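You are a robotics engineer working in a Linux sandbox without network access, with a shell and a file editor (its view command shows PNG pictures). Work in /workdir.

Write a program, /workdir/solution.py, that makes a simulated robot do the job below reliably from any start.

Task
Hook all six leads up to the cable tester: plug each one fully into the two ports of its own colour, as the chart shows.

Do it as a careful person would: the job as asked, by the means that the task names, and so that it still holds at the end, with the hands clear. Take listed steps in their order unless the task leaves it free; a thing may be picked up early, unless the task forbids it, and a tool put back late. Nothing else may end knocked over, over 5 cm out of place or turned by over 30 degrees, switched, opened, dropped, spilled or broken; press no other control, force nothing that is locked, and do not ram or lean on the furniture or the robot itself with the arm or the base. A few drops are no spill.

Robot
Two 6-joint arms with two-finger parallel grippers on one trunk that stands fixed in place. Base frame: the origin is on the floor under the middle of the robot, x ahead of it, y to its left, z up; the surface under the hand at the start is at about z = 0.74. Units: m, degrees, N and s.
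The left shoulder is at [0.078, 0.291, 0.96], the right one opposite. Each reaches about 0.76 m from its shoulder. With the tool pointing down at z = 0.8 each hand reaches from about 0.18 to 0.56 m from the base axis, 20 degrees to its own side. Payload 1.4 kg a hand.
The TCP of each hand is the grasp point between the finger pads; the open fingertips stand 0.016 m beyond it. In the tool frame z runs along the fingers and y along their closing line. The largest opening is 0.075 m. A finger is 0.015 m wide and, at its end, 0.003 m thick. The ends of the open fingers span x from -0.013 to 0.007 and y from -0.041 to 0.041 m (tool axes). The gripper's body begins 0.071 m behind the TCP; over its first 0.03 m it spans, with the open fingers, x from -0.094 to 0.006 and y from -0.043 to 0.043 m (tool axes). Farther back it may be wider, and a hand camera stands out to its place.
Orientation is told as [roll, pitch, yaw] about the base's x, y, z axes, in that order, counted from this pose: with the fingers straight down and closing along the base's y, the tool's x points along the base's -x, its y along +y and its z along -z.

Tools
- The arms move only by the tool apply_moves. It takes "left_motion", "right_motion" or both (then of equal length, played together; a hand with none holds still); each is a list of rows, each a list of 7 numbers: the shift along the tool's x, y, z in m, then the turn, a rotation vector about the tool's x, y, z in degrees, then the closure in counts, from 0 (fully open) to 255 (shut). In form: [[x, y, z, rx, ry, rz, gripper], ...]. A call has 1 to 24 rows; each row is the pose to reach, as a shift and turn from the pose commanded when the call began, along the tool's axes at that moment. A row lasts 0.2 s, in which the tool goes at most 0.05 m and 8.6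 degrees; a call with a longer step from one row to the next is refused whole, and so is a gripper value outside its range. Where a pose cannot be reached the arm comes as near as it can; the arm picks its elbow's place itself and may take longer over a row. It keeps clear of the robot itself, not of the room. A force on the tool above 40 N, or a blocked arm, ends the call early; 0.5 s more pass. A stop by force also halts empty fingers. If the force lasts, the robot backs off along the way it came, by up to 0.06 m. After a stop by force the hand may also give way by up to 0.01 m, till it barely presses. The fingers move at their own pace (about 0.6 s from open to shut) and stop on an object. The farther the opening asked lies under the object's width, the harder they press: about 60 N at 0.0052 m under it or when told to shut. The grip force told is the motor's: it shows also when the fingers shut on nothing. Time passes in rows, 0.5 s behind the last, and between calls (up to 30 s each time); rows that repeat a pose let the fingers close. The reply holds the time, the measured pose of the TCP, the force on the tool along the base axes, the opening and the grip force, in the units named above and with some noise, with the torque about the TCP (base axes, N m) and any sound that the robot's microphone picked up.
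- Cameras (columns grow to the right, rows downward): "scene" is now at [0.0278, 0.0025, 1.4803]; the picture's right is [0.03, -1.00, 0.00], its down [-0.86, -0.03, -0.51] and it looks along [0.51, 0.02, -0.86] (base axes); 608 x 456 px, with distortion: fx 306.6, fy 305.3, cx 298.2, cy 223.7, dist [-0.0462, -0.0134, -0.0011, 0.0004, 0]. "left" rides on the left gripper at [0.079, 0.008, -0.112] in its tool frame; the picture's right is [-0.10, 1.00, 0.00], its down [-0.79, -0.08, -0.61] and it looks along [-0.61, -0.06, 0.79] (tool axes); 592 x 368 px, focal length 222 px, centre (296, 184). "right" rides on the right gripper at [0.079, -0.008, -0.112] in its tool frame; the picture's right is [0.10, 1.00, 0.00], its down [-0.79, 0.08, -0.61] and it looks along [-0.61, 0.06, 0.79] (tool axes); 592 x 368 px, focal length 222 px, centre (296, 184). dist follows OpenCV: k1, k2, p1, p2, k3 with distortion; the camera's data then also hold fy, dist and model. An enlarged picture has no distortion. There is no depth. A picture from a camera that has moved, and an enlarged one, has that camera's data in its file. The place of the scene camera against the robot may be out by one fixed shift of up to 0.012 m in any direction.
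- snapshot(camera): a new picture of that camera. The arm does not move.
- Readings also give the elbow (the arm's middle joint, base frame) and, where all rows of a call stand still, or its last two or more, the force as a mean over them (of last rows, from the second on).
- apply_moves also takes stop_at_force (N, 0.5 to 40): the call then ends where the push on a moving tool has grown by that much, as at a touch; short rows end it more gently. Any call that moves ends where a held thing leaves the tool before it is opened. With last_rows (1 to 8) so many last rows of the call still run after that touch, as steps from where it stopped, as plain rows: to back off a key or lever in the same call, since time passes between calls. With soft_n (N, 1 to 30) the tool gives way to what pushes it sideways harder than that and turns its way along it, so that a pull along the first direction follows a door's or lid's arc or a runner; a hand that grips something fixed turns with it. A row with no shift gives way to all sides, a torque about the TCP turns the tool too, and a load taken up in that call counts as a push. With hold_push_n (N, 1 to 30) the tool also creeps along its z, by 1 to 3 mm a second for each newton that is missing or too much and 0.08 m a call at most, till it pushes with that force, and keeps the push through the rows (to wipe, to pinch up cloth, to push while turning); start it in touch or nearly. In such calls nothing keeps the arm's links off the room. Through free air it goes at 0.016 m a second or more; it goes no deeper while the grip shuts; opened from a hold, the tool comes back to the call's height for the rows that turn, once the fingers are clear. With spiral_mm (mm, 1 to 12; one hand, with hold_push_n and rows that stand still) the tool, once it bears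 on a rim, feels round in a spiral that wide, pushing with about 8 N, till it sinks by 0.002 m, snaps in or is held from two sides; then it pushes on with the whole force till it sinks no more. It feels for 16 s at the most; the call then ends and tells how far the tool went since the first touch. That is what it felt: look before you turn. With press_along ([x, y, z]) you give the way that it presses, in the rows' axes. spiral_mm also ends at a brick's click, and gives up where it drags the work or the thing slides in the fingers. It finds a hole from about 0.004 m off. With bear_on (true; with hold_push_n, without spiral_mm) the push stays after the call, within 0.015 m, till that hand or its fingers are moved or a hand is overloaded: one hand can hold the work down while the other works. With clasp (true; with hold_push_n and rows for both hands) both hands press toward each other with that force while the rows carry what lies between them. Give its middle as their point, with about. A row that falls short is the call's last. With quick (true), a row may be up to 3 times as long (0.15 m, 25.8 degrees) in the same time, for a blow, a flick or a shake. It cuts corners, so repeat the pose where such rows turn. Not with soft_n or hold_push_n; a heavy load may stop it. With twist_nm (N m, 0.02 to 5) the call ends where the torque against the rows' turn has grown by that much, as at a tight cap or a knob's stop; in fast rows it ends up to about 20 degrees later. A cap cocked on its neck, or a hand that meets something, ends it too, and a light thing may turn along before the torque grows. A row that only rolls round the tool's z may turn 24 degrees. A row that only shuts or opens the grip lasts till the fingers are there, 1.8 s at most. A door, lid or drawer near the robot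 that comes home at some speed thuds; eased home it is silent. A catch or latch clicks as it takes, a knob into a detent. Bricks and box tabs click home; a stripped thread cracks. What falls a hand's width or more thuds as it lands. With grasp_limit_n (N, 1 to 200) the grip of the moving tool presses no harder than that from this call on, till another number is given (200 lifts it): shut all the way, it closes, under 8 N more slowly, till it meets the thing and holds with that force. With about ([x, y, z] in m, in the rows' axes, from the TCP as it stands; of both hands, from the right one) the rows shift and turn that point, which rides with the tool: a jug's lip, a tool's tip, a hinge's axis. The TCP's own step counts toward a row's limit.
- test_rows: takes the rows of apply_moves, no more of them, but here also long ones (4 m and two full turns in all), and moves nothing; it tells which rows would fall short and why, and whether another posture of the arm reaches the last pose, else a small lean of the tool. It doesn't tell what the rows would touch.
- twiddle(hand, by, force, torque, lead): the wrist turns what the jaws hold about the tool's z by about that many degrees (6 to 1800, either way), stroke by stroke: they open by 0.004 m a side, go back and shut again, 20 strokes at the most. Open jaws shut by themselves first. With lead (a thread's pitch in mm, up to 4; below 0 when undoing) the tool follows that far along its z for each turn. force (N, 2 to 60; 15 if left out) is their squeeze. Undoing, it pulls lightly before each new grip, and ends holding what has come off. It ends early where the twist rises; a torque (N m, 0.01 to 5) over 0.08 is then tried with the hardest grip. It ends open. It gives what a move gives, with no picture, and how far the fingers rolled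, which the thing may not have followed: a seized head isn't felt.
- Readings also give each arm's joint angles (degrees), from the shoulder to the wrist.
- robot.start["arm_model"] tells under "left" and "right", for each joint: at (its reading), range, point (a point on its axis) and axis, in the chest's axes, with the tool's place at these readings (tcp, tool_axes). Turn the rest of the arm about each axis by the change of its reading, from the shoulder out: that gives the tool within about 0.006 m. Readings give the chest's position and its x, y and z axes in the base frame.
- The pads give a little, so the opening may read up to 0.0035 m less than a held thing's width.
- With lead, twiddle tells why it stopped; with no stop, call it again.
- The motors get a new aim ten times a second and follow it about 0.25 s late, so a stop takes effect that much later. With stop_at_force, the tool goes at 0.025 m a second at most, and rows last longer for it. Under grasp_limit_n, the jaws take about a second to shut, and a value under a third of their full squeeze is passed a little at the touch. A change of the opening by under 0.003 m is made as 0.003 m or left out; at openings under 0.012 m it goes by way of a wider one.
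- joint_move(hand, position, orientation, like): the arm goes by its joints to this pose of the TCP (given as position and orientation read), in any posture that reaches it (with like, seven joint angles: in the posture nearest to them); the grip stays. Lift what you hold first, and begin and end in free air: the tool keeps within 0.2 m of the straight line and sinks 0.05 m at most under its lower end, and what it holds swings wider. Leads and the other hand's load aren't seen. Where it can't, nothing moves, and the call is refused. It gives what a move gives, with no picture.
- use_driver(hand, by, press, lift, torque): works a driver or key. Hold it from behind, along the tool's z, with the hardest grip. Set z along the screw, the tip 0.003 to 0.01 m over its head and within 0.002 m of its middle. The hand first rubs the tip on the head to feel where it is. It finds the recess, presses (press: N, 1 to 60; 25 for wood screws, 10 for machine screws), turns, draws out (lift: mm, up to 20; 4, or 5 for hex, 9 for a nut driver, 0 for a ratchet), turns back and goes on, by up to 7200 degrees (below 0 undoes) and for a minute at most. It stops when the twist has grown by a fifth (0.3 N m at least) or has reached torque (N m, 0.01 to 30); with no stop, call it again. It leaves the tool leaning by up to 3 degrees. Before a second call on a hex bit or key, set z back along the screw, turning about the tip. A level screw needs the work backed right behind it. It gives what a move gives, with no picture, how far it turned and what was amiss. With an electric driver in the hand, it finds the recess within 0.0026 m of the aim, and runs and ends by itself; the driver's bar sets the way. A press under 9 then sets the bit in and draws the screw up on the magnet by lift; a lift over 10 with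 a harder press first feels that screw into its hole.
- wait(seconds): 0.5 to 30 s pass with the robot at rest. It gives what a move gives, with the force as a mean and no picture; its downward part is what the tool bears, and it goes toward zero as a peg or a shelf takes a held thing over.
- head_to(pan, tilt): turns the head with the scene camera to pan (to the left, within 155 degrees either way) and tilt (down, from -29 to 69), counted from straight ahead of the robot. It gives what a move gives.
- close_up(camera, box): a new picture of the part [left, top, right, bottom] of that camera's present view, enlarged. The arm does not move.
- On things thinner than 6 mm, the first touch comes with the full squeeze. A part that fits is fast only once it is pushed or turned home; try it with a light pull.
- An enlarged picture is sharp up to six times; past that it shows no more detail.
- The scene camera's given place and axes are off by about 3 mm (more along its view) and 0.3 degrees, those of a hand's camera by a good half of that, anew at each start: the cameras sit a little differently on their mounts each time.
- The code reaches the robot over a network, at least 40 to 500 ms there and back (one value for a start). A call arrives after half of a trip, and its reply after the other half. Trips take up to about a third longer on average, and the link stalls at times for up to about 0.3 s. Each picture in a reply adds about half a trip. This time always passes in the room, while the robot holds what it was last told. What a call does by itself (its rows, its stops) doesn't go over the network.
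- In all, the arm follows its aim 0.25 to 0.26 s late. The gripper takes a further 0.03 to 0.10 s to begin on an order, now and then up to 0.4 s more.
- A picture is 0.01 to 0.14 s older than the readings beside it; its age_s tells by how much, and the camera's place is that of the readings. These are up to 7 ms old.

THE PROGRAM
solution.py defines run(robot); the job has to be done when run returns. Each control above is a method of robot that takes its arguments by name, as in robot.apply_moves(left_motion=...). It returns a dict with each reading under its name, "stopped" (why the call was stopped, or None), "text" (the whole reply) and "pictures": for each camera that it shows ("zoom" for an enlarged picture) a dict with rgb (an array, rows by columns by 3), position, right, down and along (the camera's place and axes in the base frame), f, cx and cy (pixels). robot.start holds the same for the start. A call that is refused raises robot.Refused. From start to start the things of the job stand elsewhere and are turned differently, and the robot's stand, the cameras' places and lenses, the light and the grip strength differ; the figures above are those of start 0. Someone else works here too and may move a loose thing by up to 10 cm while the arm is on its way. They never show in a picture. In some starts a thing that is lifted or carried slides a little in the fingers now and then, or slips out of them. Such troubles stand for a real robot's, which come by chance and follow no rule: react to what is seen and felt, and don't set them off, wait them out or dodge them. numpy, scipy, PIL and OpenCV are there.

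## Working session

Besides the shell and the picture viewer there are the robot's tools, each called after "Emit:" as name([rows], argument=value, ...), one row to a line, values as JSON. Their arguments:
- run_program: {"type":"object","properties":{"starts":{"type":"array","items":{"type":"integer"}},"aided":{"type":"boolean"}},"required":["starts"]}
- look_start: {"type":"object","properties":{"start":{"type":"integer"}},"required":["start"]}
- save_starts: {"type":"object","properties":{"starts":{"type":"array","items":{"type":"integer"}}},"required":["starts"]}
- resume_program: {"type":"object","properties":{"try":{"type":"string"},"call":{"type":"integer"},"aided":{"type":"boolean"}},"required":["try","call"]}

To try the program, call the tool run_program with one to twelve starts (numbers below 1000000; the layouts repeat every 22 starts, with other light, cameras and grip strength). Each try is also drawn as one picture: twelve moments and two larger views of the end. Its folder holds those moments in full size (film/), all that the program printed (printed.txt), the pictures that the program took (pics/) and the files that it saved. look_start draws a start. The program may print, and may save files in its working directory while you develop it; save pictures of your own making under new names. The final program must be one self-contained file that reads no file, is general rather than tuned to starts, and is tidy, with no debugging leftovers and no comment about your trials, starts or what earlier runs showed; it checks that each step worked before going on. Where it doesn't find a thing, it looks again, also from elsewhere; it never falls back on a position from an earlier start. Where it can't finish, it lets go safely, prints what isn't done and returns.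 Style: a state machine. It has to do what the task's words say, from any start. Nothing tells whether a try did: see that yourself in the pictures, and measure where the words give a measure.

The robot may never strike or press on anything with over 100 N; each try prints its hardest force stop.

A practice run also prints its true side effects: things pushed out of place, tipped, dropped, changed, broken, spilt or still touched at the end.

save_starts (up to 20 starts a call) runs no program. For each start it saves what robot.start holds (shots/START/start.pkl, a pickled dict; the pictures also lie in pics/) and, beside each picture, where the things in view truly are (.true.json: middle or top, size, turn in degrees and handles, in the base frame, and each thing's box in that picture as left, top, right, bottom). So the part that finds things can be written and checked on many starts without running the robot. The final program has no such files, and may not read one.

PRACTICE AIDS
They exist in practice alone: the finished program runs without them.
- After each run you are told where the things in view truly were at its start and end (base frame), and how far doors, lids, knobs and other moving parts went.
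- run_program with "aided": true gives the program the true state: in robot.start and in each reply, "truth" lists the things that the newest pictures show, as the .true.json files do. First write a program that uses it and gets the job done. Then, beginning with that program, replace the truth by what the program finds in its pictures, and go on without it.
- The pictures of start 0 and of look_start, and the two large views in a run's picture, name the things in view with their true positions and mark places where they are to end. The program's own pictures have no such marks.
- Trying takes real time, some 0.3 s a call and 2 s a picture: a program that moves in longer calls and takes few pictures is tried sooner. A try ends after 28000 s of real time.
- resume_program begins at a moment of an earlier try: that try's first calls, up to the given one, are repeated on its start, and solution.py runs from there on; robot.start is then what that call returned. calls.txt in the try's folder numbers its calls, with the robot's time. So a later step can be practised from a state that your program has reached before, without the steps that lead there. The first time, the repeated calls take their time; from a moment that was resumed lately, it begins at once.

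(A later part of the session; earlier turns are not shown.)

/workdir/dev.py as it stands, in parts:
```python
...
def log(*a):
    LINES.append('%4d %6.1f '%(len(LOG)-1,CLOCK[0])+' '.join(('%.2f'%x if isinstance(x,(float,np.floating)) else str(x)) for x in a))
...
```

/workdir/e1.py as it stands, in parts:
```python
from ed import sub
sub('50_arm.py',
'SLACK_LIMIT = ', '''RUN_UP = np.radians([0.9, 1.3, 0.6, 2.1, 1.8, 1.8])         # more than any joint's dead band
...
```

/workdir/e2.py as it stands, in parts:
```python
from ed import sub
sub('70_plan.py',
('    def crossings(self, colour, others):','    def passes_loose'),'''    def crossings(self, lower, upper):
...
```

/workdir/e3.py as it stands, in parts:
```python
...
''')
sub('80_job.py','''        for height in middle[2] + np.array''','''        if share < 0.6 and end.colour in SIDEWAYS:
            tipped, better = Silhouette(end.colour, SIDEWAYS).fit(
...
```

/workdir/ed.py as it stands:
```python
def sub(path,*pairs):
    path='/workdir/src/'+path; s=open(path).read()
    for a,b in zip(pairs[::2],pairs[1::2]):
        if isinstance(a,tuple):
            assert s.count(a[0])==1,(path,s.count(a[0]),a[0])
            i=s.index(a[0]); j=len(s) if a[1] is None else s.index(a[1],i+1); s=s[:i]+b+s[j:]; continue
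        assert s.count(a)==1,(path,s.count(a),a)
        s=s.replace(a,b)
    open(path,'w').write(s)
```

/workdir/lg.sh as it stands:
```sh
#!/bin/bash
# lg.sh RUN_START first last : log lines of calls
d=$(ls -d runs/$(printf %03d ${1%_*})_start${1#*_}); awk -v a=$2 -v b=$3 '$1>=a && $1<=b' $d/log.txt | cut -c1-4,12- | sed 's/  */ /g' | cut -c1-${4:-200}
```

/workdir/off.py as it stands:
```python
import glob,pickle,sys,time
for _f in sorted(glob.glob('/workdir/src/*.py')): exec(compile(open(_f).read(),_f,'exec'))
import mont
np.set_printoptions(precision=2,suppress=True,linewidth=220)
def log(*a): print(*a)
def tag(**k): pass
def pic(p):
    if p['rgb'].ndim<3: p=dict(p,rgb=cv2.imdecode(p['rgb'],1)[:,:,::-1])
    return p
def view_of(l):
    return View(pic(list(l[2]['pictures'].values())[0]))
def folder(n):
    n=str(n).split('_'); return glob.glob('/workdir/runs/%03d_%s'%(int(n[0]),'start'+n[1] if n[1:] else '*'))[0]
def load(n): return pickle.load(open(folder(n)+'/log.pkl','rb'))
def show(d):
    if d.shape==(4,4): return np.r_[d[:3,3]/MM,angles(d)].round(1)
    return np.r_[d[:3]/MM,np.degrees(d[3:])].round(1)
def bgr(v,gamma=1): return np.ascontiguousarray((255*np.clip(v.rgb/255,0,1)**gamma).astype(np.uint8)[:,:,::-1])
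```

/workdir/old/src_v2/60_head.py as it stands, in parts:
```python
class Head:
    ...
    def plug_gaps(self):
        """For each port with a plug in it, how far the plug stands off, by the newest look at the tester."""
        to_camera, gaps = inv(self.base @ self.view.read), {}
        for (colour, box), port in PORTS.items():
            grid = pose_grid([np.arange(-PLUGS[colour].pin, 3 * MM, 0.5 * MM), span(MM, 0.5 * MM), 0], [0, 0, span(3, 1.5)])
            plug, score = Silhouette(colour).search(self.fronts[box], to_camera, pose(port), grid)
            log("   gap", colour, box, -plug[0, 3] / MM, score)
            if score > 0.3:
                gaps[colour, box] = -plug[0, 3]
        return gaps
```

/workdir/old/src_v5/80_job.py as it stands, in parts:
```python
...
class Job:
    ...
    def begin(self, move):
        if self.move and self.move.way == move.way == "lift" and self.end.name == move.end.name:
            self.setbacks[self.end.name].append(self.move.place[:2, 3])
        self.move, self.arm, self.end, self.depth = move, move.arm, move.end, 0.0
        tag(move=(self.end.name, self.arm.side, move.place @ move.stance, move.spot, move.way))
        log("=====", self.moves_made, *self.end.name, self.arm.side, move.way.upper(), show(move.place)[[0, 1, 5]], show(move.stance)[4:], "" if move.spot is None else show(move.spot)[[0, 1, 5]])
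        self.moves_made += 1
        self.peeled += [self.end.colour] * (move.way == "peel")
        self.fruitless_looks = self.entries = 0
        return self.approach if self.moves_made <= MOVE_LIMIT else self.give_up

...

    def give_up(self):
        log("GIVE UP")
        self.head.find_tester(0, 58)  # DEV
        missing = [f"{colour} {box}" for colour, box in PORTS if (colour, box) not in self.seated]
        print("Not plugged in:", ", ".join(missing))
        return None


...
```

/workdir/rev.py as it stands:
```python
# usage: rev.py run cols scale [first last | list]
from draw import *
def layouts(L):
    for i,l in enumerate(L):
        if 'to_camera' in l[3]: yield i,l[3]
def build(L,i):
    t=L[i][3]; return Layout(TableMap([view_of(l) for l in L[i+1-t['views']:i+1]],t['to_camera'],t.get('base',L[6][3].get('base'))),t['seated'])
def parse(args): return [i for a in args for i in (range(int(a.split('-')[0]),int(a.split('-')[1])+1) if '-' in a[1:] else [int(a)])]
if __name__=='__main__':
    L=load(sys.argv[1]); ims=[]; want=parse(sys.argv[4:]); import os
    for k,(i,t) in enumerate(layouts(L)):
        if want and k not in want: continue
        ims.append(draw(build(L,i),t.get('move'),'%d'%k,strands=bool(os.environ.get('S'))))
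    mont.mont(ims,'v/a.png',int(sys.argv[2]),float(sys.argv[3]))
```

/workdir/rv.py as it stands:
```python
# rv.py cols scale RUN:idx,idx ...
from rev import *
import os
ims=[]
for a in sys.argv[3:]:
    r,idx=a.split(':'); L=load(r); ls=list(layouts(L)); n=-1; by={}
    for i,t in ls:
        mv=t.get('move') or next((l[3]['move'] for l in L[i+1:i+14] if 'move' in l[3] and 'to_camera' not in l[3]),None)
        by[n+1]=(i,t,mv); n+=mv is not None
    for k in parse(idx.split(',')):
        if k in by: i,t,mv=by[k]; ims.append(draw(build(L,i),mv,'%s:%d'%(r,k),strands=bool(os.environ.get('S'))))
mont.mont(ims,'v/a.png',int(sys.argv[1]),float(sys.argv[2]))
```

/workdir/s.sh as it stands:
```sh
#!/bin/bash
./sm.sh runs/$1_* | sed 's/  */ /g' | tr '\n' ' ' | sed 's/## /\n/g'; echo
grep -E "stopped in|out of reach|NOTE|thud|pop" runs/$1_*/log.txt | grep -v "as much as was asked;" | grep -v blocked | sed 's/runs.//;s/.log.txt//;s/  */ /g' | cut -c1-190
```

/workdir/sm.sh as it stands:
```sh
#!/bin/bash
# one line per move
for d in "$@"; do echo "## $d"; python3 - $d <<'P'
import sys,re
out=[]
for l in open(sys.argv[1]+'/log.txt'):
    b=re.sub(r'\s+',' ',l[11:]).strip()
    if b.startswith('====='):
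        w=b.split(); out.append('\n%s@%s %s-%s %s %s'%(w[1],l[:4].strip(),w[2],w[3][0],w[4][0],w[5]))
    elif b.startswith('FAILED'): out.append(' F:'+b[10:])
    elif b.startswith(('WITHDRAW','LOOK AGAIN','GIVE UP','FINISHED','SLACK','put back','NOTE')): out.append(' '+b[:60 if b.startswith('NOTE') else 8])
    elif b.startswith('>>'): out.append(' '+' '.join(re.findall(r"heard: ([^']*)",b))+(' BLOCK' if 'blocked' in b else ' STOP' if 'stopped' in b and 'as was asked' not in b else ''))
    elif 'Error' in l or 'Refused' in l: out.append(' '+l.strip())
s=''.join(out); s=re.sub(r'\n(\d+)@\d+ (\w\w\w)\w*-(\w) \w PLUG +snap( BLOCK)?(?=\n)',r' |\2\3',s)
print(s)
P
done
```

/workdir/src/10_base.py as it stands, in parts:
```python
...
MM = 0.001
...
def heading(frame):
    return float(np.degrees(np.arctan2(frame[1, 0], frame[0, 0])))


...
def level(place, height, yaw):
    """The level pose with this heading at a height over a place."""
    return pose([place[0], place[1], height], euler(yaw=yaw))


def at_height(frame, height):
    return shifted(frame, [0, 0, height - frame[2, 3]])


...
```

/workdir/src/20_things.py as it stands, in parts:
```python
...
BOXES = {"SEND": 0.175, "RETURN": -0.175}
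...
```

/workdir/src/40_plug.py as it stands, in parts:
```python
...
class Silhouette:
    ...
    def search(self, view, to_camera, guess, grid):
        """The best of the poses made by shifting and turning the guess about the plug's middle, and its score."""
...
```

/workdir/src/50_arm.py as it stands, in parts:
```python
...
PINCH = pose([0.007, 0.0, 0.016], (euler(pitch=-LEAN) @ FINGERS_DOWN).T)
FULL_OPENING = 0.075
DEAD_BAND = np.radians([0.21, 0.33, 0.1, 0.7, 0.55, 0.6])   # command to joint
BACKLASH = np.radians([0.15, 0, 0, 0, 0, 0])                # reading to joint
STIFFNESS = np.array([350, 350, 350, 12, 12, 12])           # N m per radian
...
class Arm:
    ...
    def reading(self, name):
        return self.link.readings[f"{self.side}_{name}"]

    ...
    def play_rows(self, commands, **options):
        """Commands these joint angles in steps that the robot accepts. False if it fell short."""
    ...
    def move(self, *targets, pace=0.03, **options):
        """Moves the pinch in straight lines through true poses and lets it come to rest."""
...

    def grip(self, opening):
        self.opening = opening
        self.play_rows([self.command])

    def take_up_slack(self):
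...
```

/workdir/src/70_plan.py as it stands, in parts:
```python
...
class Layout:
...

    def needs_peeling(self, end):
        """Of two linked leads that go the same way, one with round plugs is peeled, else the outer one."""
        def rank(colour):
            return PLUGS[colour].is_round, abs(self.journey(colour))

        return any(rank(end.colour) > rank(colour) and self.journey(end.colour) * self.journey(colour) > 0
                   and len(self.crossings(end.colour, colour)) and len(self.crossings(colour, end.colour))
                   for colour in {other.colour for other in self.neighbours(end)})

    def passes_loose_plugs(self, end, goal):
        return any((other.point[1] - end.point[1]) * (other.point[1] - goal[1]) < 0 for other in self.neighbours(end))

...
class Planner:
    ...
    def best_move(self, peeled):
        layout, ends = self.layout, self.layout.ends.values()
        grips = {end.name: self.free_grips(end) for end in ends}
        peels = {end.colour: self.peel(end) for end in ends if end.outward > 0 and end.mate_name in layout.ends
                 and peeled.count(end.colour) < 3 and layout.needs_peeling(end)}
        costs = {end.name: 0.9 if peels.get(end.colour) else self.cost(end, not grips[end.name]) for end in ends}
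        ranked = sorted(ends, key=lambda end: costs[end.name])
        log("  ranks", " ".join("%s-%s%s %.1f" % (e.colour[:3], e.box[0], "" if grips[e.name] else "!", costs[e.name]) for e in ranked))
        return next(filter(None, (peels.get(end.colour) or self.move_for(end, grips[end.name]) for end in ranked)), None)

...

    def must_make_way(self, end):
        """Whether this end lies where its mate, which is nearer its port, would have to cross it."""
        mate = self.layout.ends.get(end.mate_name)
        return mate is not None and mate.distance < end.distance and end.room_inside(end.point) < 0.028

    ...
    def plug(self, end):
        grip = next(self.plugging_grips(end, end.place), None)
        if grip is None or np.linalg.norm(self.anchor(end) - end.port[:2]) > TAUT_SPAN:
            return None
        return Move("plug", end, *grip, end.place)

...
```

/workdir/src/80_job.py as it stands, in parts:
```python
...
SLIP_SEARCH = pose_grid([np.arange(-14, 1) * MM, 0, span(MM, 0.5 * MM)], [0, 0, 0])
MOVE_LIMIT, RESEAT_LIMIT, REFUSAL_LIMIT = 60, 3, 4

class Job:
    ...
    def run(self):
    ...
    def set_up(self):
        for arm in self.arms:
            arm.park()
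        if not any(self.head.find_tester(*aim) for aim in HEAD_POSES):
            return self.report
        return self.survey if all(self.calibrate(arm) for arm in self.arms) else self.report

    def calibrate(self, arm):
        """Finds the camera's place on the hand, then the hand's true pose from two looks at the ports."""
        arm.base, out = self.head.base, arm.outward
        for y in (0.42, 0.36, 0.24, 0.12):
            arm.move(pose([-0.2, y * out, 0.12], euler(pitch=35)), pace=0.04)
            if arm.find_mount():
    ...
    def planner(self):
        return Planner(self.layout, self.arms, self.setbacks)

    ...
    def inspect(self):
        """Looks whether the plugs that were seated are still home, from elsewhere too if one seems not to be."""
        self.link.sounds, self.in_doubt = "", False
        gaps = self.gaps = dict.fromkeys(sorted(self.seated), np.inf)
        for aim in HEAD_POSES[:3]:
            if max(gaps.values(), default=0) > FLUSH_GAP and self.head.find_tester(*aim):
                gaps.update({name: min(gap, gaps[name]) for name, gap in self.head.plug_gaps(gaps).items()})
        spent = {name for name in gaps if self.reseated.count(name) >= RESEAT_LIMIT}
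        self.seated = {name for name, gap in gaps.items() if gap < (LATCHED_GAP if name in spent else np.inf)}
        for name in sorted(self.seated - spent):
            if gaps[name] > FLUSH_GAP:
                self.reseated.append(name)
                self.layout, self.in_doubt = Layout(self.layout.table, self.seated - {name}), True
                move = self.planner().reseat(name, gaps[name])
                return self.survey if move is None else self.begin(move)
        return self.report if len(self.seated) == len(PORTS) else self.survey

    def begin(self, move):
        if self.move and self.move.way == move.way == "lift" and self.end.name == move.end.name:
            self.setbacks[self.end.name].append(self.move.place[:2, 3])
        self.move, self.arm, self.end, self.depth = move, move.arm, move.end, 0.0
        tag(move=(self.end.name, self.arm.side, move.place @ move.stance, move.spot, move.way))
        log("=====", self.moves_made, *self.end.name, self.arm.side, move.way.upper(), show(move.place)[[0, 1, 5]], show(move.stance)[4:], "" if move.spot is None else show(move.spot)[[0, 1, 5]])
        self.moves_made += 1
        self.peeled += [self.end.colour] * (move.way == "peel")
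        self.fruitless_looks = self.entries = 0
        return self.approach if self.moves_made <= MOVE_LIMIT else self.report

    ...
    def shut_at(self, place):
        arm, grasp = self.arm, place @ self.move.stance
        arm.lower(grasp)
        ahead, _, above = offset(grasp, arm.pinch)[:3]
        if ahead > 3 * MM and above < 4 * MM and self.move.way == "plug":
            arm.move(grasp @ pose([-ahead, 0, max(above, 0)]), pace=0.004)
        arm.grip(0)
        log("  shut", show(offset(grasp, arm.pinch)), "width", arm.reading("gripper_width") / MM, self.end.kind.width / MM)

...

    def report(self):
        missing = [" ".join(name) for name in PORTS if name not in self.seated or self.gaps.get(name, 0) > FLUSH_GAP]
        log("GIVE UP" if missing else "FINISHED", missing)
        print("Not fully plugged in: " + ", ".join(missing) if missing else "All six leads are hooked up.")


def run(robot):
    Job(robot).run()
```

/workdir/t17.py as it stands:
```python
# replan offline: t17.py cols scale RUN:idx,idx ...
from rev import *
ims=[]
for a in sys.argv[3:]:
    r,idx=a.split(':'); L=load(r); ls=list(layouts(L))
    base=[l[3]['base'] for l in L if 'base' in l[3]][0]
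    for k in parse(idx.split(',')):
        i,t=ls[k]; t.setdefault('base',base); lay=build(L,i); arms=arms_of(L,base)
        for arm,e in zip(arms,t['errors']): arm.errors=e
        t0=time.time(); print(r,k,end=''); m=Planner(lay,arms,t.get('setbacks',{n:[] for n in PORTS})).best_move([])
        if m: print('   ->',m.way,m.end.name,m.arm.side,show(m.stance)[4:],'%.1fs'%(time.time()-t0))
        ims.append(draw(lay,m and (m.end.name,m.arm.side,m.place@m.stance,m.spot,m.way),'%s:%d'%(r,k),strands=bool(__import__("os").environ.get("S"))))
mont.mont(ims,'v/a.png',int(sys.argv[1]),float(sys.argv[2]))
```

View /workdir/v/a.png

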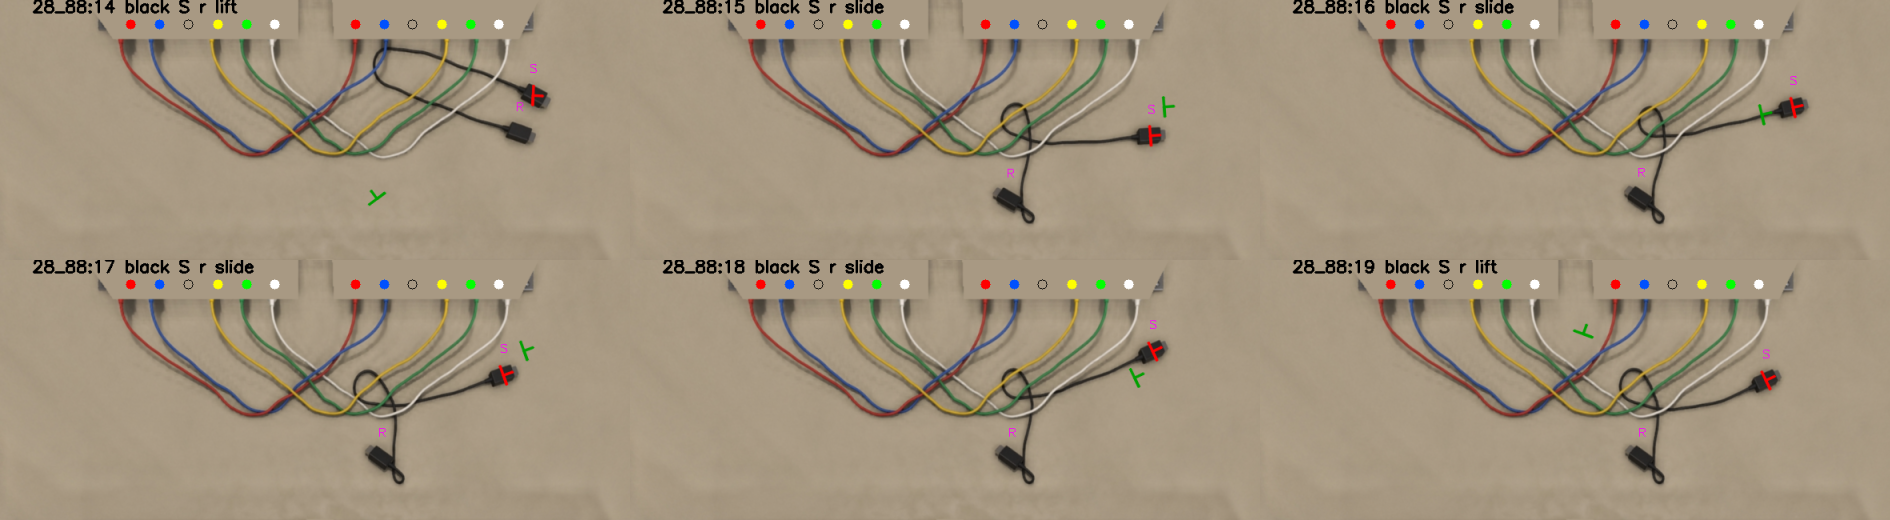

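View /workdir/v/b.png

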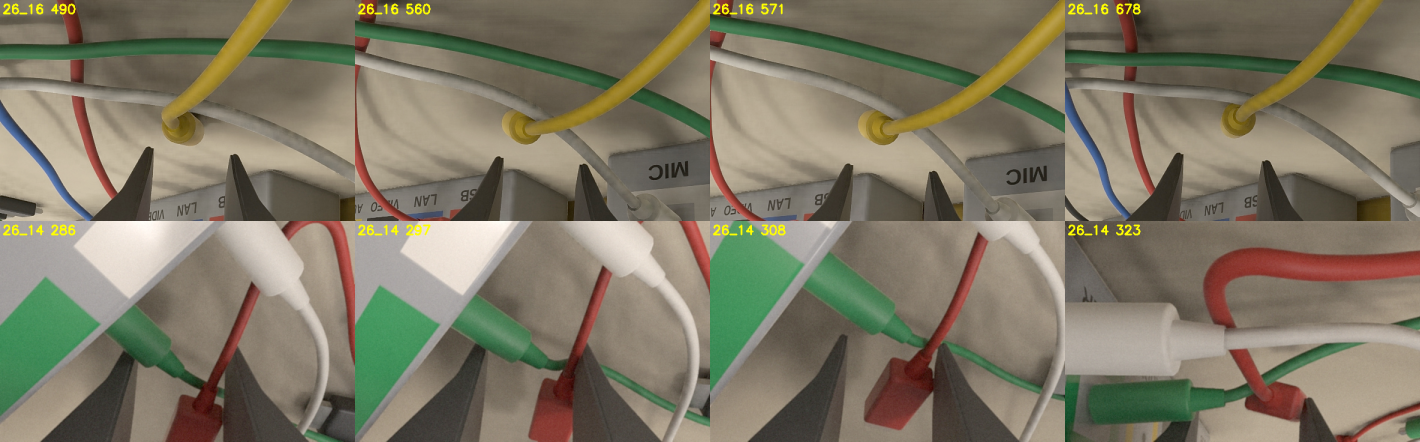

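```bash
cd /workdir && grep -h -o -E "row [0-9]+ \((left|right) hand\): the force on the tool passed its limit at [0-9]+" runs/0[12]*/log.txt | awk '{printf "r%s:%s ", $2,$NF}'; echo; python3 - <<'E'
import glob,re
for f in sorted(glob.glob('/workdir/runs/02[0-8]_*/log.txt')):
    out=[]
    for l in open(f):
        m=re.search(r'===== (\d+) (\w+) (\w+) \w+ (LIFT|PLUG) \[([^]]*)\] \[[^]]*\] ?(?:\[([^]]*)\])?',l)
        if m:
            a=float(m[5].split()[2]); b=float(m[6].split()[2]) if m[6] else 0
            if abs(a)>85 or abs(a-b)>115: out.append('%s %s%s %s %d>%d'%(m[1],m[2],m[3][0],m[4][0],a,b))
    if out: print(f.split('/')[3],'FIN' if 'FINISHED' in open(f).read() else 'fail',out)
E
python3 rv.py 3 0.8 28_88:0,3,4,5,9,10
```

```text
r1:40 r8:41 r4:40 r5:52 r21:43 r3:40 r1:40 r7:45 r8:40 r6:50 r3:52 r3:49 r3:49 r4:49 r4:56 r4:64 r5:41 r7:44 r8:42 r7:40 r5:40 r5:41 r8:40 r7:42 r9:41 r9:42 r7:40 r7:40 r7:40 r8:44 r6:40 r6:40 r21:49 r21:40 r16:44 r4:42 r4:46 r4:47 r3:58 r4:46 r6:40 r7:40 r4:72 r6:40 r15:44 r17:45 r7:43 r7:40 r8:40 r7:40 r7:40 r18:46 r5:40 r1:128 r14:50 
020_start0 FIN ['22 blackS L -93>23']
020_start5 FIN ['8 whiteR L 91>12']
021_start22 FIN ['12 blackS L -85>12']
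021_start31 fail ['12 yellowR L -98>-62', '13 yellowR L -93>-61', '14 yellowR L -88>-64', '15 yellowR L -96>-60', '16 yellowR L -90>-62', '17 yellowR L -91>-65', '18 yellowR L -97>-61', '19 yellowR L -94>-60', '20 yellowR L -88>-63', '21 yellowR L -96>-60', '22 yellowR L -93>-58', '23 yellowR L -96>-58', '24 yellowR L -94>-58', '25 yellowR L -93>-60', '26 yellowR L -93>-58', '27 yellowR L -93>-58', '28 yellowR L -94>-58', '29 yellowR L -91>-60', '30 yellowR L -93>-58', '31 yellowR L -93>-58', '32 yellowR L -94>-58', '33 yellowR L -93>-58', '34 yellowR L -94>-58', '35 yellowR L -93>-58', '36 yellowR L -94>-58', '37 yellowR L -91>-58', '38 yellowR L -93>-58', '39 yellowR L -91>-58', '40 yellowR L -93>-58']
021_start32 FIN ['24 blackS P 111>0']
025_start220002 FIN ['13 yellowR L -90>-57']
025_start44 FIN ['14 blackS L 105>70']
025_start46 FIN ['13 yellowR L -85>-57']
025_start52 FIN ['9 blueR L -93>-47']
026_start12 FIN ['11 greenS L 154>53', '13 greenS L 155>53', '16 greenS L 154>38']
026_start14 FIN ['12 redR P 114>0', '15 redR P 128>0']
026_start16 FIN ['17 yellowR L 91>-28']
026_start21 FIN ['7 greenS P -130>0', '12 redS L 93>41']
027_start53 FIN ['28 redR P -90>0']
028_start38 FIN ['13 yellowR P 94>0']
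028_start88 fail ['14 blackS L -117>36', '29 blackS L 159>58']
```

View /workdir/v/a.png

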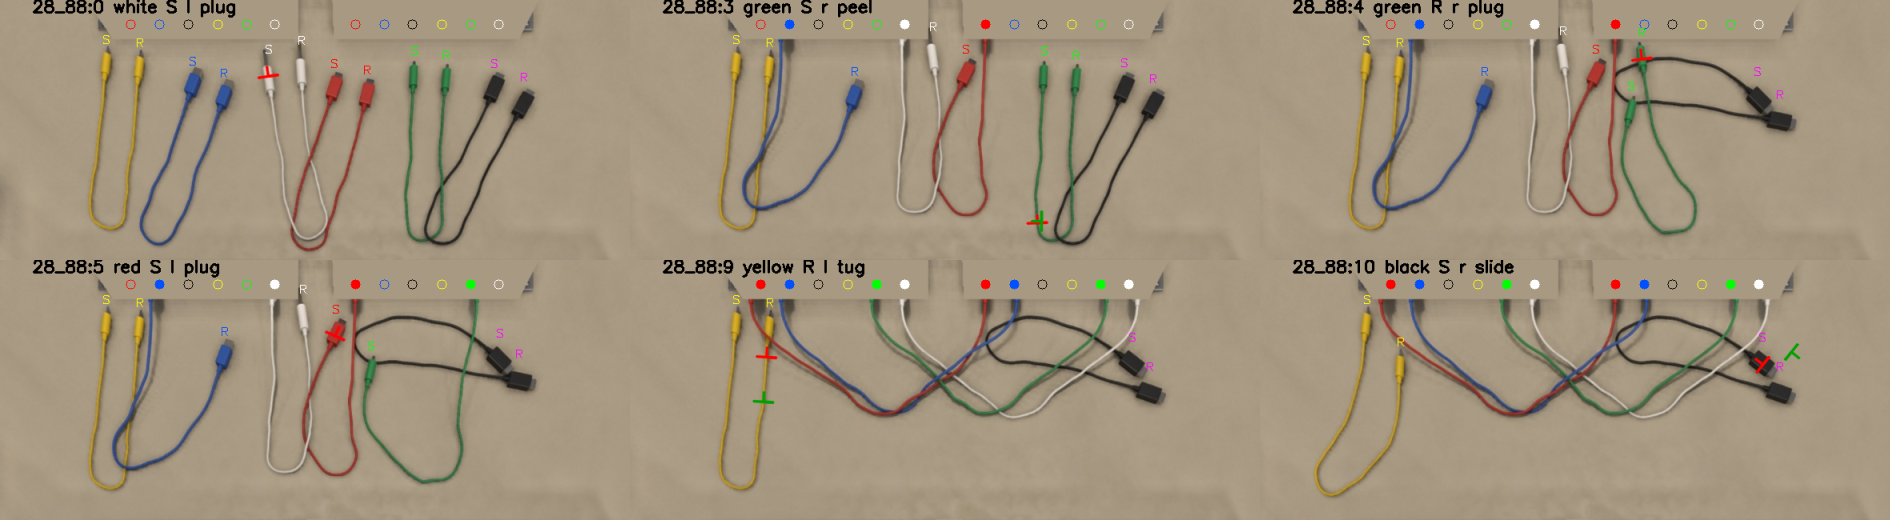

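```bash
cd /workdir && grep -E "===== [0-9]+ (red|blue|black) [A-Z]+ [a-z]+ PEEL|NOTE roll" runs/0[12][0-7]_*/log.txt runs/01[89]_*/log.txt | awk '{print $1,$4,$5,$6}' | sed 's/runs.//;s/.log.txt//' | uniq -c -w 14 | tr '\n' ';' | sed 's/  */ /g'; echo; python3 - <<'E'
from off import *
for d in sorted(glob.glob('runs/0[12]*_*')):
    try: L=pickle.load(open(d+'/log.pkl','rb'))
    except Exception: continue
    s=set()
    for l in L[-40:]:
        for x in l[2].get('truth') or []:
            if x['name'] in('red plug','blue plug') and x['centre'][2]>0.778 and abs(x['yaw']-90)<10: s.add((x['name'],x['centre'][0],x['yaw']))
    if s: print(d,s)
E
```

```text
 2 021_start32: ===== 4 black; 2 025_start54: ===== 5 black; 1 019_start3: ===== 0 red; 1 019_start7: ===== 0 blue; 1 019_start8: ===== 0 black;
runs/019_start7 {('blue plug', 0.51, 87.0), ('blue plug', 0.495, 91.0), ('blue plug', 0.519, 86.0), ('blue plug', 0.521, 90.0), ('blue plug', 0.531, 90.0), ('blue plug', 0.494, 91.0), ('blue plug', 0.492, 87.0), ('blue plug', 0.52, 90.0), ('blue plug', 0.509, 90.0), ('blue plug', 0.541, 90.0), ('blue plug', 0.481, 85.0)}
```

```bash
cd /workdir && ./sm.sh runs/019_start7 | tr '\n' ' ' | sed 's/  */ /g' | cut -c1-300; python3 - <<'E'
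from ed import sub
sub('70_plan.py',
'''    def passes_loose_plugs(''','''    def lies_askew(self, end):
        """Whether both plugs of a lead point so far from the ports that turning one of them would kink it."""
        way = sum(plug[:2, 0] for plug in (end.plug, self.ends[end.mate_name].plug) if plug is not None)
        return np.linalg.norm(way) > 1.2 and way[0] < 0.2

    def passes_loose_plugs(''',
'''    def needs_peeling(self, end):
        """Of two linked leads''','''    def needs_unlinking(self, end):
        """Of two linked leads''',
('        peels = {end.colour','        costs = {end.name: 0.9'),
'''        peels = {end.colour: self.peel(end) for end in ends if end.outward > 0 and end.mate_name in layout.ends
                 and self.needs_peeling(end, peeled.count(end.colour))}
''',
'''    def must_make_way(''','''    def needs_peeling(self, end, peels):
        """Whether a loose lead is laid out anew: when it is linked, lies askew or cannot be got at otherwise."""
        stubborn = len(self.setbacks[end.name] + self.setbacks[end.mate_name]) >= 4 * (peels + 1)
        return peels < 3 and (stubborn or self.layout.lies_askew(end) or self.layout.needs_unlinking(end))

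    def must_make_way(''')
sub('50_arm.py','''    def grip(self, opening):
        self.opening = opening
        self.play_rows([self.command])
''','''    def grip(self, opening, force=FULL_GRIP):
        self.opening = opening
        self.play_rows([self.command], grasp_limit_n=force)
''','FULL_OPENING = 0.075\n','FULL_OPENING = 0.075\nLIGHT_GRIP, FULL_GRIP = 20, 200\n')
sub('80_job.py','''        arm.grip(0)
        log("  shut"''','''        if not self.move.by_cable:
            arm.grip(0, LIGHT_GRIP)
            log("  light", arm.reading("gripper_width") / MM, arm.reading("gripper_force"))
        # The full squeeze is kept from a plug that is caught together with something else.
        if self.move.by_cable or arm.reading("gripper_width") < self.end.kind.width + 1.5 * MM:
            arm.grip(0)
        log("  shut"''','self.end.kind.width / MM)','self.end.kind.width / MM, arm.reading("gripper_force"))',
'MOVE_LIMIT, RESEAT_LIMIT, REFUSAL_LIMIT = 60,','MOVE_LIMIT, RESEAT_LIMIT, REFUSAL_LIMIT = 50,',
'''                return self.survey
        return self.report

    def inspect(self):
        """Looks whether the plugs that were seated are still home, from elsewhere too if one seems not to be."""
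        self.link.sounds, self.in_doubt = "", False
''','''                return self.survey
        return self.give_up

    def measure_gaps(self):
        """Looks whether the plugs that were seated are still home, from elsewhere too if one seems not to be."""
''',
'''        spent = {name''','''        return gaps

    def inspect(self):
        """Has a plug that stands off pushed home again, and one that has come out plugged in anew."""
        self.link.sounds, self.in_doubt, gaps = "", False, self.measure_gaps()
        spent = {name''',
'<= MOVE_LIMIT else self.report','<= MOVE_LIMIT else self.give_up',
'''    def report(self):''','''    def give_up(self):
        self.measure_gaps()
        return self.report

    def report(self):''')
E
cat > x21.py <<'E'
class Job2(Job):
    upset = 0
    def plan(self):
        k = int(abs(self.link.robot.start["left_position"][0]) * 1e4) % 2
        colour, side = (("black", 1), ("yellow", -1))[k]
        if self.upset or self.moves_made < 3 or not all((colour, b) in self.layout.ends for b in BOXES): return Job.plan(self)
        self.upset = 1
        P = self.planner(); m = P.peel(self.layout.ends[colour, "SEND"])
        if m is None:
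            self.upset = 0; return Job.plan(self)
        y = np.mean([self.layout.ends[colour, b].point[1] for b in BOXES])
        m.spot = level([-0.075, y + side * 0.24], 0, heading(m.place) - side * 70)
        log("NOTE upset", colour)
        return self.begin(m)
    def peel(self):
        if self.upset != 1: return Job.peel(self)
        self.upset = 2; self.peeled.pop()
        s = self.move.spot @ self.move.stance
        self.arm.move(at_height(self.arm.pinch, 0.1), at_height(s, 0.1), at_height(s, 0.012), pace=0.02)
        return self.let_go
def experiment(robot): Job2(robot).run()
E
./mk.sh x21.py; python3 t17.py 3 0.8 28_88:4,5,14,18 2>&1 | cut -c1-160
```

```text
## runs/019_start7 0@25 blue-S l PEEL 1@46 blue-S l PLUG snap 
28_88 4  ranks gre-R! 0.8 bla-R 0.9 bla-S! 0.9 red-S 1.6 blu-R 2.7 whi-R 2.9 yel-R 6.0 gre-S 6.2 yel-S 12.0
  drag cost 0.22 2
   -> tug ('green', 'RETURN') right [-0.  0.] 0.5s
28_88 5  ranks red-S 1.6 blu-R 2.5 gre-S 2.5 whi-R 2.9 bla-R! 5.0 bla-S 6.0 yel-R 6.0 yel-S 12.0
   -> plug ('red', 'SEND') left [-0.  0.] 0.3s
28_88 14  ranks bla-S 0.9 bla-R 0.9
   -> peel ('black', 'RETURN') right [ 40. 180.] 0.2s
28_88 18  ranks bla-S 0.9 bla-R 0.9
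   -> peel ('black', 'SEND') right [ 40. 180.] 0.2s
```

Emit:
run_program(starts=[40,15,90,17], aided=true)

```text
start 40: the program ran to its end; ended at 1007 s after 790 calls; force stops 0; side effects: none; picture: runs/029_start40/film.png
truly, at the start (base frame, m): white lead middle [0.326, 0.017, 0.742]; white plug middle [0.487, 0.056, 0.747], turned -82.0 degrees; white plug middle [0.478, 0.002, 0.747], turned -87.0 degrees; yellow lead middle [0.313, 0.326, 0.742]; yellow plug middle [0.46, 0.314, 0.746], turned -105.0 degrees; yellow plug middle [0.447, 0.264, 0.746], turned -105.0 degrees; green lead middle [0.352, -0.174, 0.742]; green plug middle [0.493, -0.138, 0.746], turned -86.0 degrees; green plug middle [0.497, -0.19, 0.746], turned -86.0 degrees; blue lead middle [0.362, 0.16, 0.742]; blue plug middle [0.505, 0.196, 0.747], turned -86.0 degrees; blue plug middle [0.509, 0.145, 0.747], turned -86.0 degrees; red lead middle [0.356, -0.062, 0.742]; red plug middle [0.497, -0.041, 0.746], turned -81.0 degrees; red plug middle [0.502, -0.092, 0.746], turned -95.0 degrees; black lead middle [0.337, -0.335, 0.742]
truly, at the end (base frame, m): white lead middle [0.448, -0.082, 0.76]; white plug middle [0.547, 0.062, 0.782], turned -90.0 degrees; white plug middle [0.547, -0.287, 0.782], turned -91.0 degrees; yellow lead middle [0.432, -0.021, 0.761]; yellow plug middle [0.542, 0.152, 0.782], turned -89.0 degrees; yellow plug middle [0.542, -0.198, 0.782], turned -90.0 degrees; green lead middle [0.432, -0.065, 0.761]; green plug middle [0.54, 0.107, 0.782], turned -90.0 degrees; green plug middle [0.54, -0.243, 0.782], turned -90.0 degrees; blue lead middle [0.433, 0.067, 0.757]; blue plug middle [0.541, 0.242, 0.782], turned -88.0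 degrees; blue plug middle [0.541, -0.107, 0.782], turned -90.0 degrees; red lead middle [0.451, 0.072, 0.763]; red plug middle [0.538, 0.286, 0.782], turned -86.0 degrees; red plug middle [0.538, -0.063, 0.781], turned -88.0 degrees; black lead middle [0.429, 0.024, 0.762]
All six leads are hooked up.
real 1928 cpu 63

start 15: the program ran to its end; ended at 790 s after 571 calls; force stops 0; side effects: none; picture: runs/029_start15/film.png
truly, at the start (base frame, m): white lead middle [0.362, -0.083, 0.742]; white plug middle [0.516, -0.04, 0.747], turned -82.0 degrees; white plug middle [0.519, -0.091, 0.747], turned -83.0 degrees; yellow lead middle [0.274, 0.14, 0.742]; yellow plug middle [0.413, 0.192, 0.746], turned -80.0 degrees; yellow plug middle [0.422, 0.14, 0.746], turned -80.0 degrees; green lead middle [0.321, -0.225, 0.743]; green plug middle [0.467, -0.225, 0.746], turned -98.0 degrees; green plug middle [0.457, -0.277, 0.746], turned -104.0 degrees; blue lead middle [0.279, 0.003, 0.742]; blue plug middle [0.41, 0.07, 0.747], turned -73.0 degrees; blue plug middle [0.425, 0.02, 0.747], turned -73.0 degrees; red lead middle [0.36, -0.164, 0.743]; red plug middle [0.505, -0.136, 0.746], turned -92.0 degrees; red plug middle [0.502, -0.188, 0.746], turned -91.0 degrees; black lead middle [0.299, -0.341, 0.742]
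truly, at the end (base frame, m): white lead middle [0.43, -0.202, 0.759]; white plug middle [0.547, -0.038, 0.782], turned -90.0 degrees; white plug middle [0.547, -0.388, 0.782], turned -90.0 degrees; yellow lead middle [0.433, -0.115, 0.763]; yellow plug middle [0.542, 0.052, 0.782], turned -90.0 degrees; yellow plug middle [0.542, -0.298, 0.782], turned -90.0 degrees; green lead middle [0.433, -0.173, 0.759]; green plug middle [0.54, 0.007, 0.782], turned -90.0 degrees; green plug middle [0.54, -0.343, 0.782], turned -90.0 degrees; blue lead middle [0.434, -0.028, 0.76]; blue plug middle [0.541, 0.142, 0.782], turned -90.0 degrees; blue plug middle [0.541, -0.207, 0.782], turned -90.0 degrees; red lead middle [0.433, -0.002, 0.759]; red plug middle [0.538, 0.187, 0.782], turned -89.0 degrees; red plug middle [0.538, -0.163, 0.782], turned -90.0 degrees; black lead middle [0.427, -0.085, 0.763]
All six leads are hooked up.
real 1512 cpu 44

start 90: the program ran to its end; ended at 1297 s after 828 calls; force stops 0; side effects: none; picture: runs/029_start90/film.png
truly, at the start (base frame, m): white lead middle [0.286, -0.061, 0.742]; white plug middle [0.441, -0.089, 0.747], turned -110.0 degrees; white plug middle [0.425, -0.138, 0.747], turned -110.0 degrees; yellow lead middle [0.307, 0.224, 0.742]; yellow plug middle [0.455, 0.216, 0.746], turned -103.0 degrees; yellow plug middle [0.443, 0.165, 0.746], turned -103.0 degrees; green lead middle [0.28, -0.348, 0.742]; green plug middle [0.414, -0.291, 0.746], turned -77.0 degrees; green plug middle [0.426, -0.342, 0.746], turned -77.0 degrees; blue lead middle [0.293, 0.03, 0.742]; blue plug middle [0.433, 0.075, 0.747], turned -81.0 degrees; blue plug middle [0.44, 0.024, 0.747], turned -84.0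 degrees; red lead middle [0.289, -0.221, 0.742]; red plug middle [0.433, -0.197, 0.746], turned -91.0 degrees; red plug middle [0.433, -0.249, 0.746], turned -91.0 degrees; black lead middle [0.305, -0.491, 0.742]
truly, at the end (base frame, m): white lead middle [0.376, -0.26, 0.758]; white plug middle [0.497, -0.088, 0.782], turned -90.0 degrees; white plug middle [0.497, -0.438, 0.782], turned -90.0 degrees; yellow lead middle [0.383, -0.173, 0.766]; yellow plug middle [0.492, -0.348, 0.782], turned 90.0 degrees; yellow plug middle [0.492, 0.002, 0.782], turned 90.0 degrees; green lead middle [0.386, -0.222, 0.758]; green plug middle [0.489, -0.043, 0.781], turned -88.0 degrees; green plug middle [0.49, -0.393, 0.782], turned -91.0 degrees; blue lead middle [0.386, -0.078, 0.762]; blue plug middle [0.491, -0.257, 0.782], turned 90.0 degrees; blue plug middle [0.491, 0.092, 0.782], turned 90.0 degrees; red lead middle [0.381, -0.037, 0.757]; red plug middle [0.488, 0.137, 0.782], turned -90.0 degrees; red plug middle [0.488, -0.212, 0.782], turned -91.0 degrees; black lead middle [0.378, -0.126, 0.76]
All six leads are hooked up.
real 2259 cpu 72

start 17: the program ran to its end; ended at 995 s after 643 calls; force stops 2, the hardest at 49 N; side effects: none; picture: runs/029_start17/film.png
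truly, at the start (base frame, m): white lead middle [0.349, 0.147, 0.742]; white plug middle [0.489, 0.073, 0.747], turned -128.0 degrees; white plug middle [0.458, 0.032, 0.747], turned -128.0 degrees; yellow lead middle [0.352, 0.414, 0.742]; yellow plug middle [0.497, 0.38, 0.746], turned -113.0 degrees; yellow plug middle [0.476, 0.332, 0.746], turned -113.0 degrees; green lead middle [0.337, -0.143, 0.742]; green plug middle [0.477, -0.151, 0.746], turned -97.0 degrees; green plug middle [0.477, -0.198, 0.746], turned -104.0 degrees; blue lead middle [0.364, 0.256, 0.742]; blue plug middle [0.506, 0.214, 0.747], turned -117.0 degrees; blue plug middle [0.482, 0.168, 0.747], turned -117.0 degrees; red lead middle [0.321, -0.087, 0.744]; red plug middle [0.46, -0.04, 0.746], turned -82.0 degrees; red plug middle [0.468, -0.092, 0.746], turned -82.0 degrees; black lead middle [0.366, -0.324, 0.742]
truly, at the end (base frame, m): white lead middle [0.428, -0.107, 0.758]; white plug middle [0.547, 0.062, 0.782], turned -90.0 degrees; white plug middle [0.547, -0.288, 0.782], turned -90.0 degrees; yellow lead middle [0.59, 0.401, 0.746]; yellow plug middle [0.643, 0.307, 0.746], turned 139.0 degrees; yellow plug middle [0.669, 0.358, 0.746], turned 143.0 degrees; green lead middle [0.435, -0.073, 0.762]; green plug middle [0.54, 0.107, 0.782], turned -89.0 degrees; green plug middle [0.54, -0.243, 0.782], turned -90.0 degrees; blue lead middle [0.434, 0.072, 0.762]; blue plug middle [0.541, 0.242, 0.782], turned -88.0 degrees; blue plug middle [0.541, -0.107, 0.782], turned -91.0 degrees; red lead middle [0.428, 0.107, 0.761]; red plug middle [0.538, 0.286, 0.782], turned -87.0 degrees; red plug middle [0.538, -0.062, 0.782], turned -91.0 degrees; black lead middle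 [0.428, 0.028, 0.769]
Not fully plugged in: yellow SEND, yellow RETURN
real 1833 cpu 57
```

```bash
cd /workdir && ./s.sh 029 | sed -E 's/\|[a-z]{3}[SR] ?/./g' | cut -c1-800; grep -h -A1 " light" runs/029_start40/log.txt | sed 's/  */ /g' | grep -v "^--" | head -8
```

```text
runs/029_start15  0@25 red-S r LIFT .2@81 red-R r PLUG snap NOTE upset black 3@113 black-S r PEEL .5@160 black-S r PEEL F:take_cable 6@176 black-R r PEEL 7@195 green-R r PEEL .....13@376 black-S r TUG  14@392 yellow-R l LIFT ..17@473 black-S r LIFT .19@525 black-S l PLUG F:take_plug 20@535 black-S l PLUG snap FINISHED 
runs/029_start17  0@25 red-S r LIFT .2@80 red-R r PLUG snap NOTE upset yellow 3@116 yellow-S l PEEL .5@167 blue-S l TUG .....11@348 yellow-R l LIFT 12@370 yellow-R l SLIDE 13@388 black-S r LIFT ..16@474 yellow-R l SLIDE 17@492 yellow-R l LIFT 18@514 yellow-S l LIFT 19@534 yellow-S l SLIDE 20@551 yellow-S l TUG  21@567 yellow-R l PEEL STOP STOP 22@587 yellow-R l TUG F:take_cable LOOK AGA LOOK AGA LOOK AGA LOOK AGA GIVE UP  
runs/029_start40  .1@62 red-S r LIFT 2@82 red-R r PLUG snap NOTE upset black 3@114 black-S r PEEL .5@161 green-R r TUG  6@177 green-R r SLIDE .8@230 white-R r PLUG F:gauge put back 9@253 green-R r TUG .11@305 green-R r TUG  12@321 green-S r PEEL 13@341 green-R r PLUG F:take_plug .15@380 green-R r PLUG F:take_plug 16@397 green-R r TUG  17@413 green-R r PLUG WITHDRAW snap .19@497 yellow-R l LIFT .21@551 yellow-R l LIFT 22@571 yellow-R l LIFT .24@621 black-S r LIFT 25@641 black-R r PLUG F:gauge put back .27@694 black-S l PLUG F:take_plug 28@704 black-S l PLUG F:take_plug 29@714 black-S r SLIDE 30@731 black-S l PLUG F:gauge put back 31@754 black-S l PLUG snap FINISHED 
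runs/029_start90  .1@63 red-S r LIFT  2@83 red-R r PLUG snap NOTE upset yellow 3@115 yellow-S l PEEL 4@132 green-R r PLUG WITHDRAW snap 5@185 blue-S r TUG  6@202 blue-S l TUG ..9@286 blue-S r SLIDE 10@304 blue-S l SLIDE  11@321 blue-R l PEEL .13@377 blue-R l TUG  14@394 yellow-S l SLIDE 15@411 black-S r LIFT ..18@495 yellow-R l SLIDE 19@512 blue-R l LIFT 20@532 blue-R r SLIDE 21@549 blue-R l SLIDE 22@567 blue-S l LIFT F:take_plug 23@577 blue-S r PEEL F:take_cable 24@594 blue-R l SLIDE  25@612 blue-R l SLIDE STOP F:take_plug 26@628 blue-R l SLIDE F:take_plug 27@643 blue-S r PEEL thud 28@665 blue-S l SLIDE ..31@745 yellow-R l LIFT .33@794 yellow-R r PLUG snap FINISHED 
029_start15: 113 142.9 NOTE upset black
029_start17: 116 171.9 NOTE upset yellow
029_start17: 579 925.5 >> ['stopped in row 8 (left hand): the force on the tool passed its limit at 49 N (the readings are from after the stop); the commanded pose is now the measured one']
029_start17: 580 930.0 >> ['stopped in row 14 (left hand): the force on the tool passed its limit at 44 N (the readings are from after the stop); the commanded pose is now the measured one']
029_start40: 114 136.7 NOTE upset black
029_start90: 115 160.8 NOTE upset yellow
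029_start90: 621 954.5 >> ['stopped in row 1 (left hand): the held thing left the tool; the commanded pose is now the measured one']
029_start90: 660 1033.2 >> ['heard: thud']
 34 40.2 light 12.90 14.90
 35 41.6 shut [ 0.1 0.4 -1.7 -0.1 -0.2 0.1] width 12.30 14.00 48.00
 70 82.8 light 17.10 19.70
 71 83.6 shut [ 1.3 0.8 0.1 0.1 -0.2 0.2] width 17.10 18.00 50.40
 90 110.7 light 17.10 18.00
 91 112.0 shut [ 1.6 0.9 -0.8 0.1 -0.2 0.3] width 17.10 18.00 50.00
 139 174.1 light 15.60 19.70
 140 174.9 shut [-0.6 1.1 -0.8 0.4 0.2 0.1] width 15.00 16.00 49.90
```

```bash
cd /workdir && ./lg.sh 29_17 567 590 190 | grep -v "look "; python3 - <<'E'
from off import *
L=load('29_17')
for i in range(574,586):
    if 'left_position' in L[i][2]: print(i,L[i][0],len(L[i][1].get('left_motion',[])),[L[i][2]['left_'+k] for k in ('position','force','gripper_width')])
E
python3 rv.py 3 0.7 29_17:4,11,17,18,21,22
```

```text
 567 ranks yel-R 0.9 yel-S 0.9
 567 ===== 21 yellow RETURN left PEEL [-123.5 77.8 93. ] [ 40. 180.] [-294. 380. -90.]
 574 shut [-0.4 0.5 1.9 0.1 -0.2 0.2] width 2.40 12.00 49.80
 579 >> ['stopped in row 8 (left hand): the force on the tool passed its limit at 49 N (the readings are from after the stop); the commanded pose is now the measured one']
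 580 >> ['stopped in row 14 (left hand): the force on the tool passed its limit at 44 N (the readings are from after the stop); the commanded pose is now the measured one']
 587 ranks yel-R! 6.0 yel-S 13.2
 587 drag cost 2.19 32
 587 ===== 22 yellow RETURN left TUG [137.7 366.2 0.5] [ 0. -24.] [ 87.7 365.8 0.5]
574 apply_moves 1 [[0.4308, 0.0759, 0.7562], [0.1, 0.0, 7.1], 0.0024]
576 apply_moves 20 [[0.4632, 0.0876, 1.0919], [4.8, -4.2, 2.8], 0.0024]
577 apply_moves 24 [[0.5121, 0.2391, 1.1008], [-5.8, 0.1, -6.3], 0.0024]
578 apply_moves 24 [[0.6184, 0.2972, 0.9762], [1.8, -1.2, 0.9], 0.0021]
579 apply_moves 9 [[0.6148, 0.2876, 0.8656], [-4.1, -0.5, 5.7], 0.0021]
580 apply_moves 24 [[0.6149, 0.2862, 0.8714], [-1.2, -3.7, 10.2], 0.0021]
581 apply_moves 2 [[0.615, 0.2858, 0.8721], [-1.3, -2.6, 6.0], 0.0021]
582 apply_moves 1 [[0.6164, 0.2839, 0.8764], [1.5, -1.2, 2.2], 0.014]
583 apply_moves 7 [[0.5849, 0.2866, 0.9077], [4.4, -2.1, -1.2], 0.014]
584 joint_move 0 [[0.254, 0.5068, 1.0164], [3.2, 1.4, 1.4], 0.014]
```

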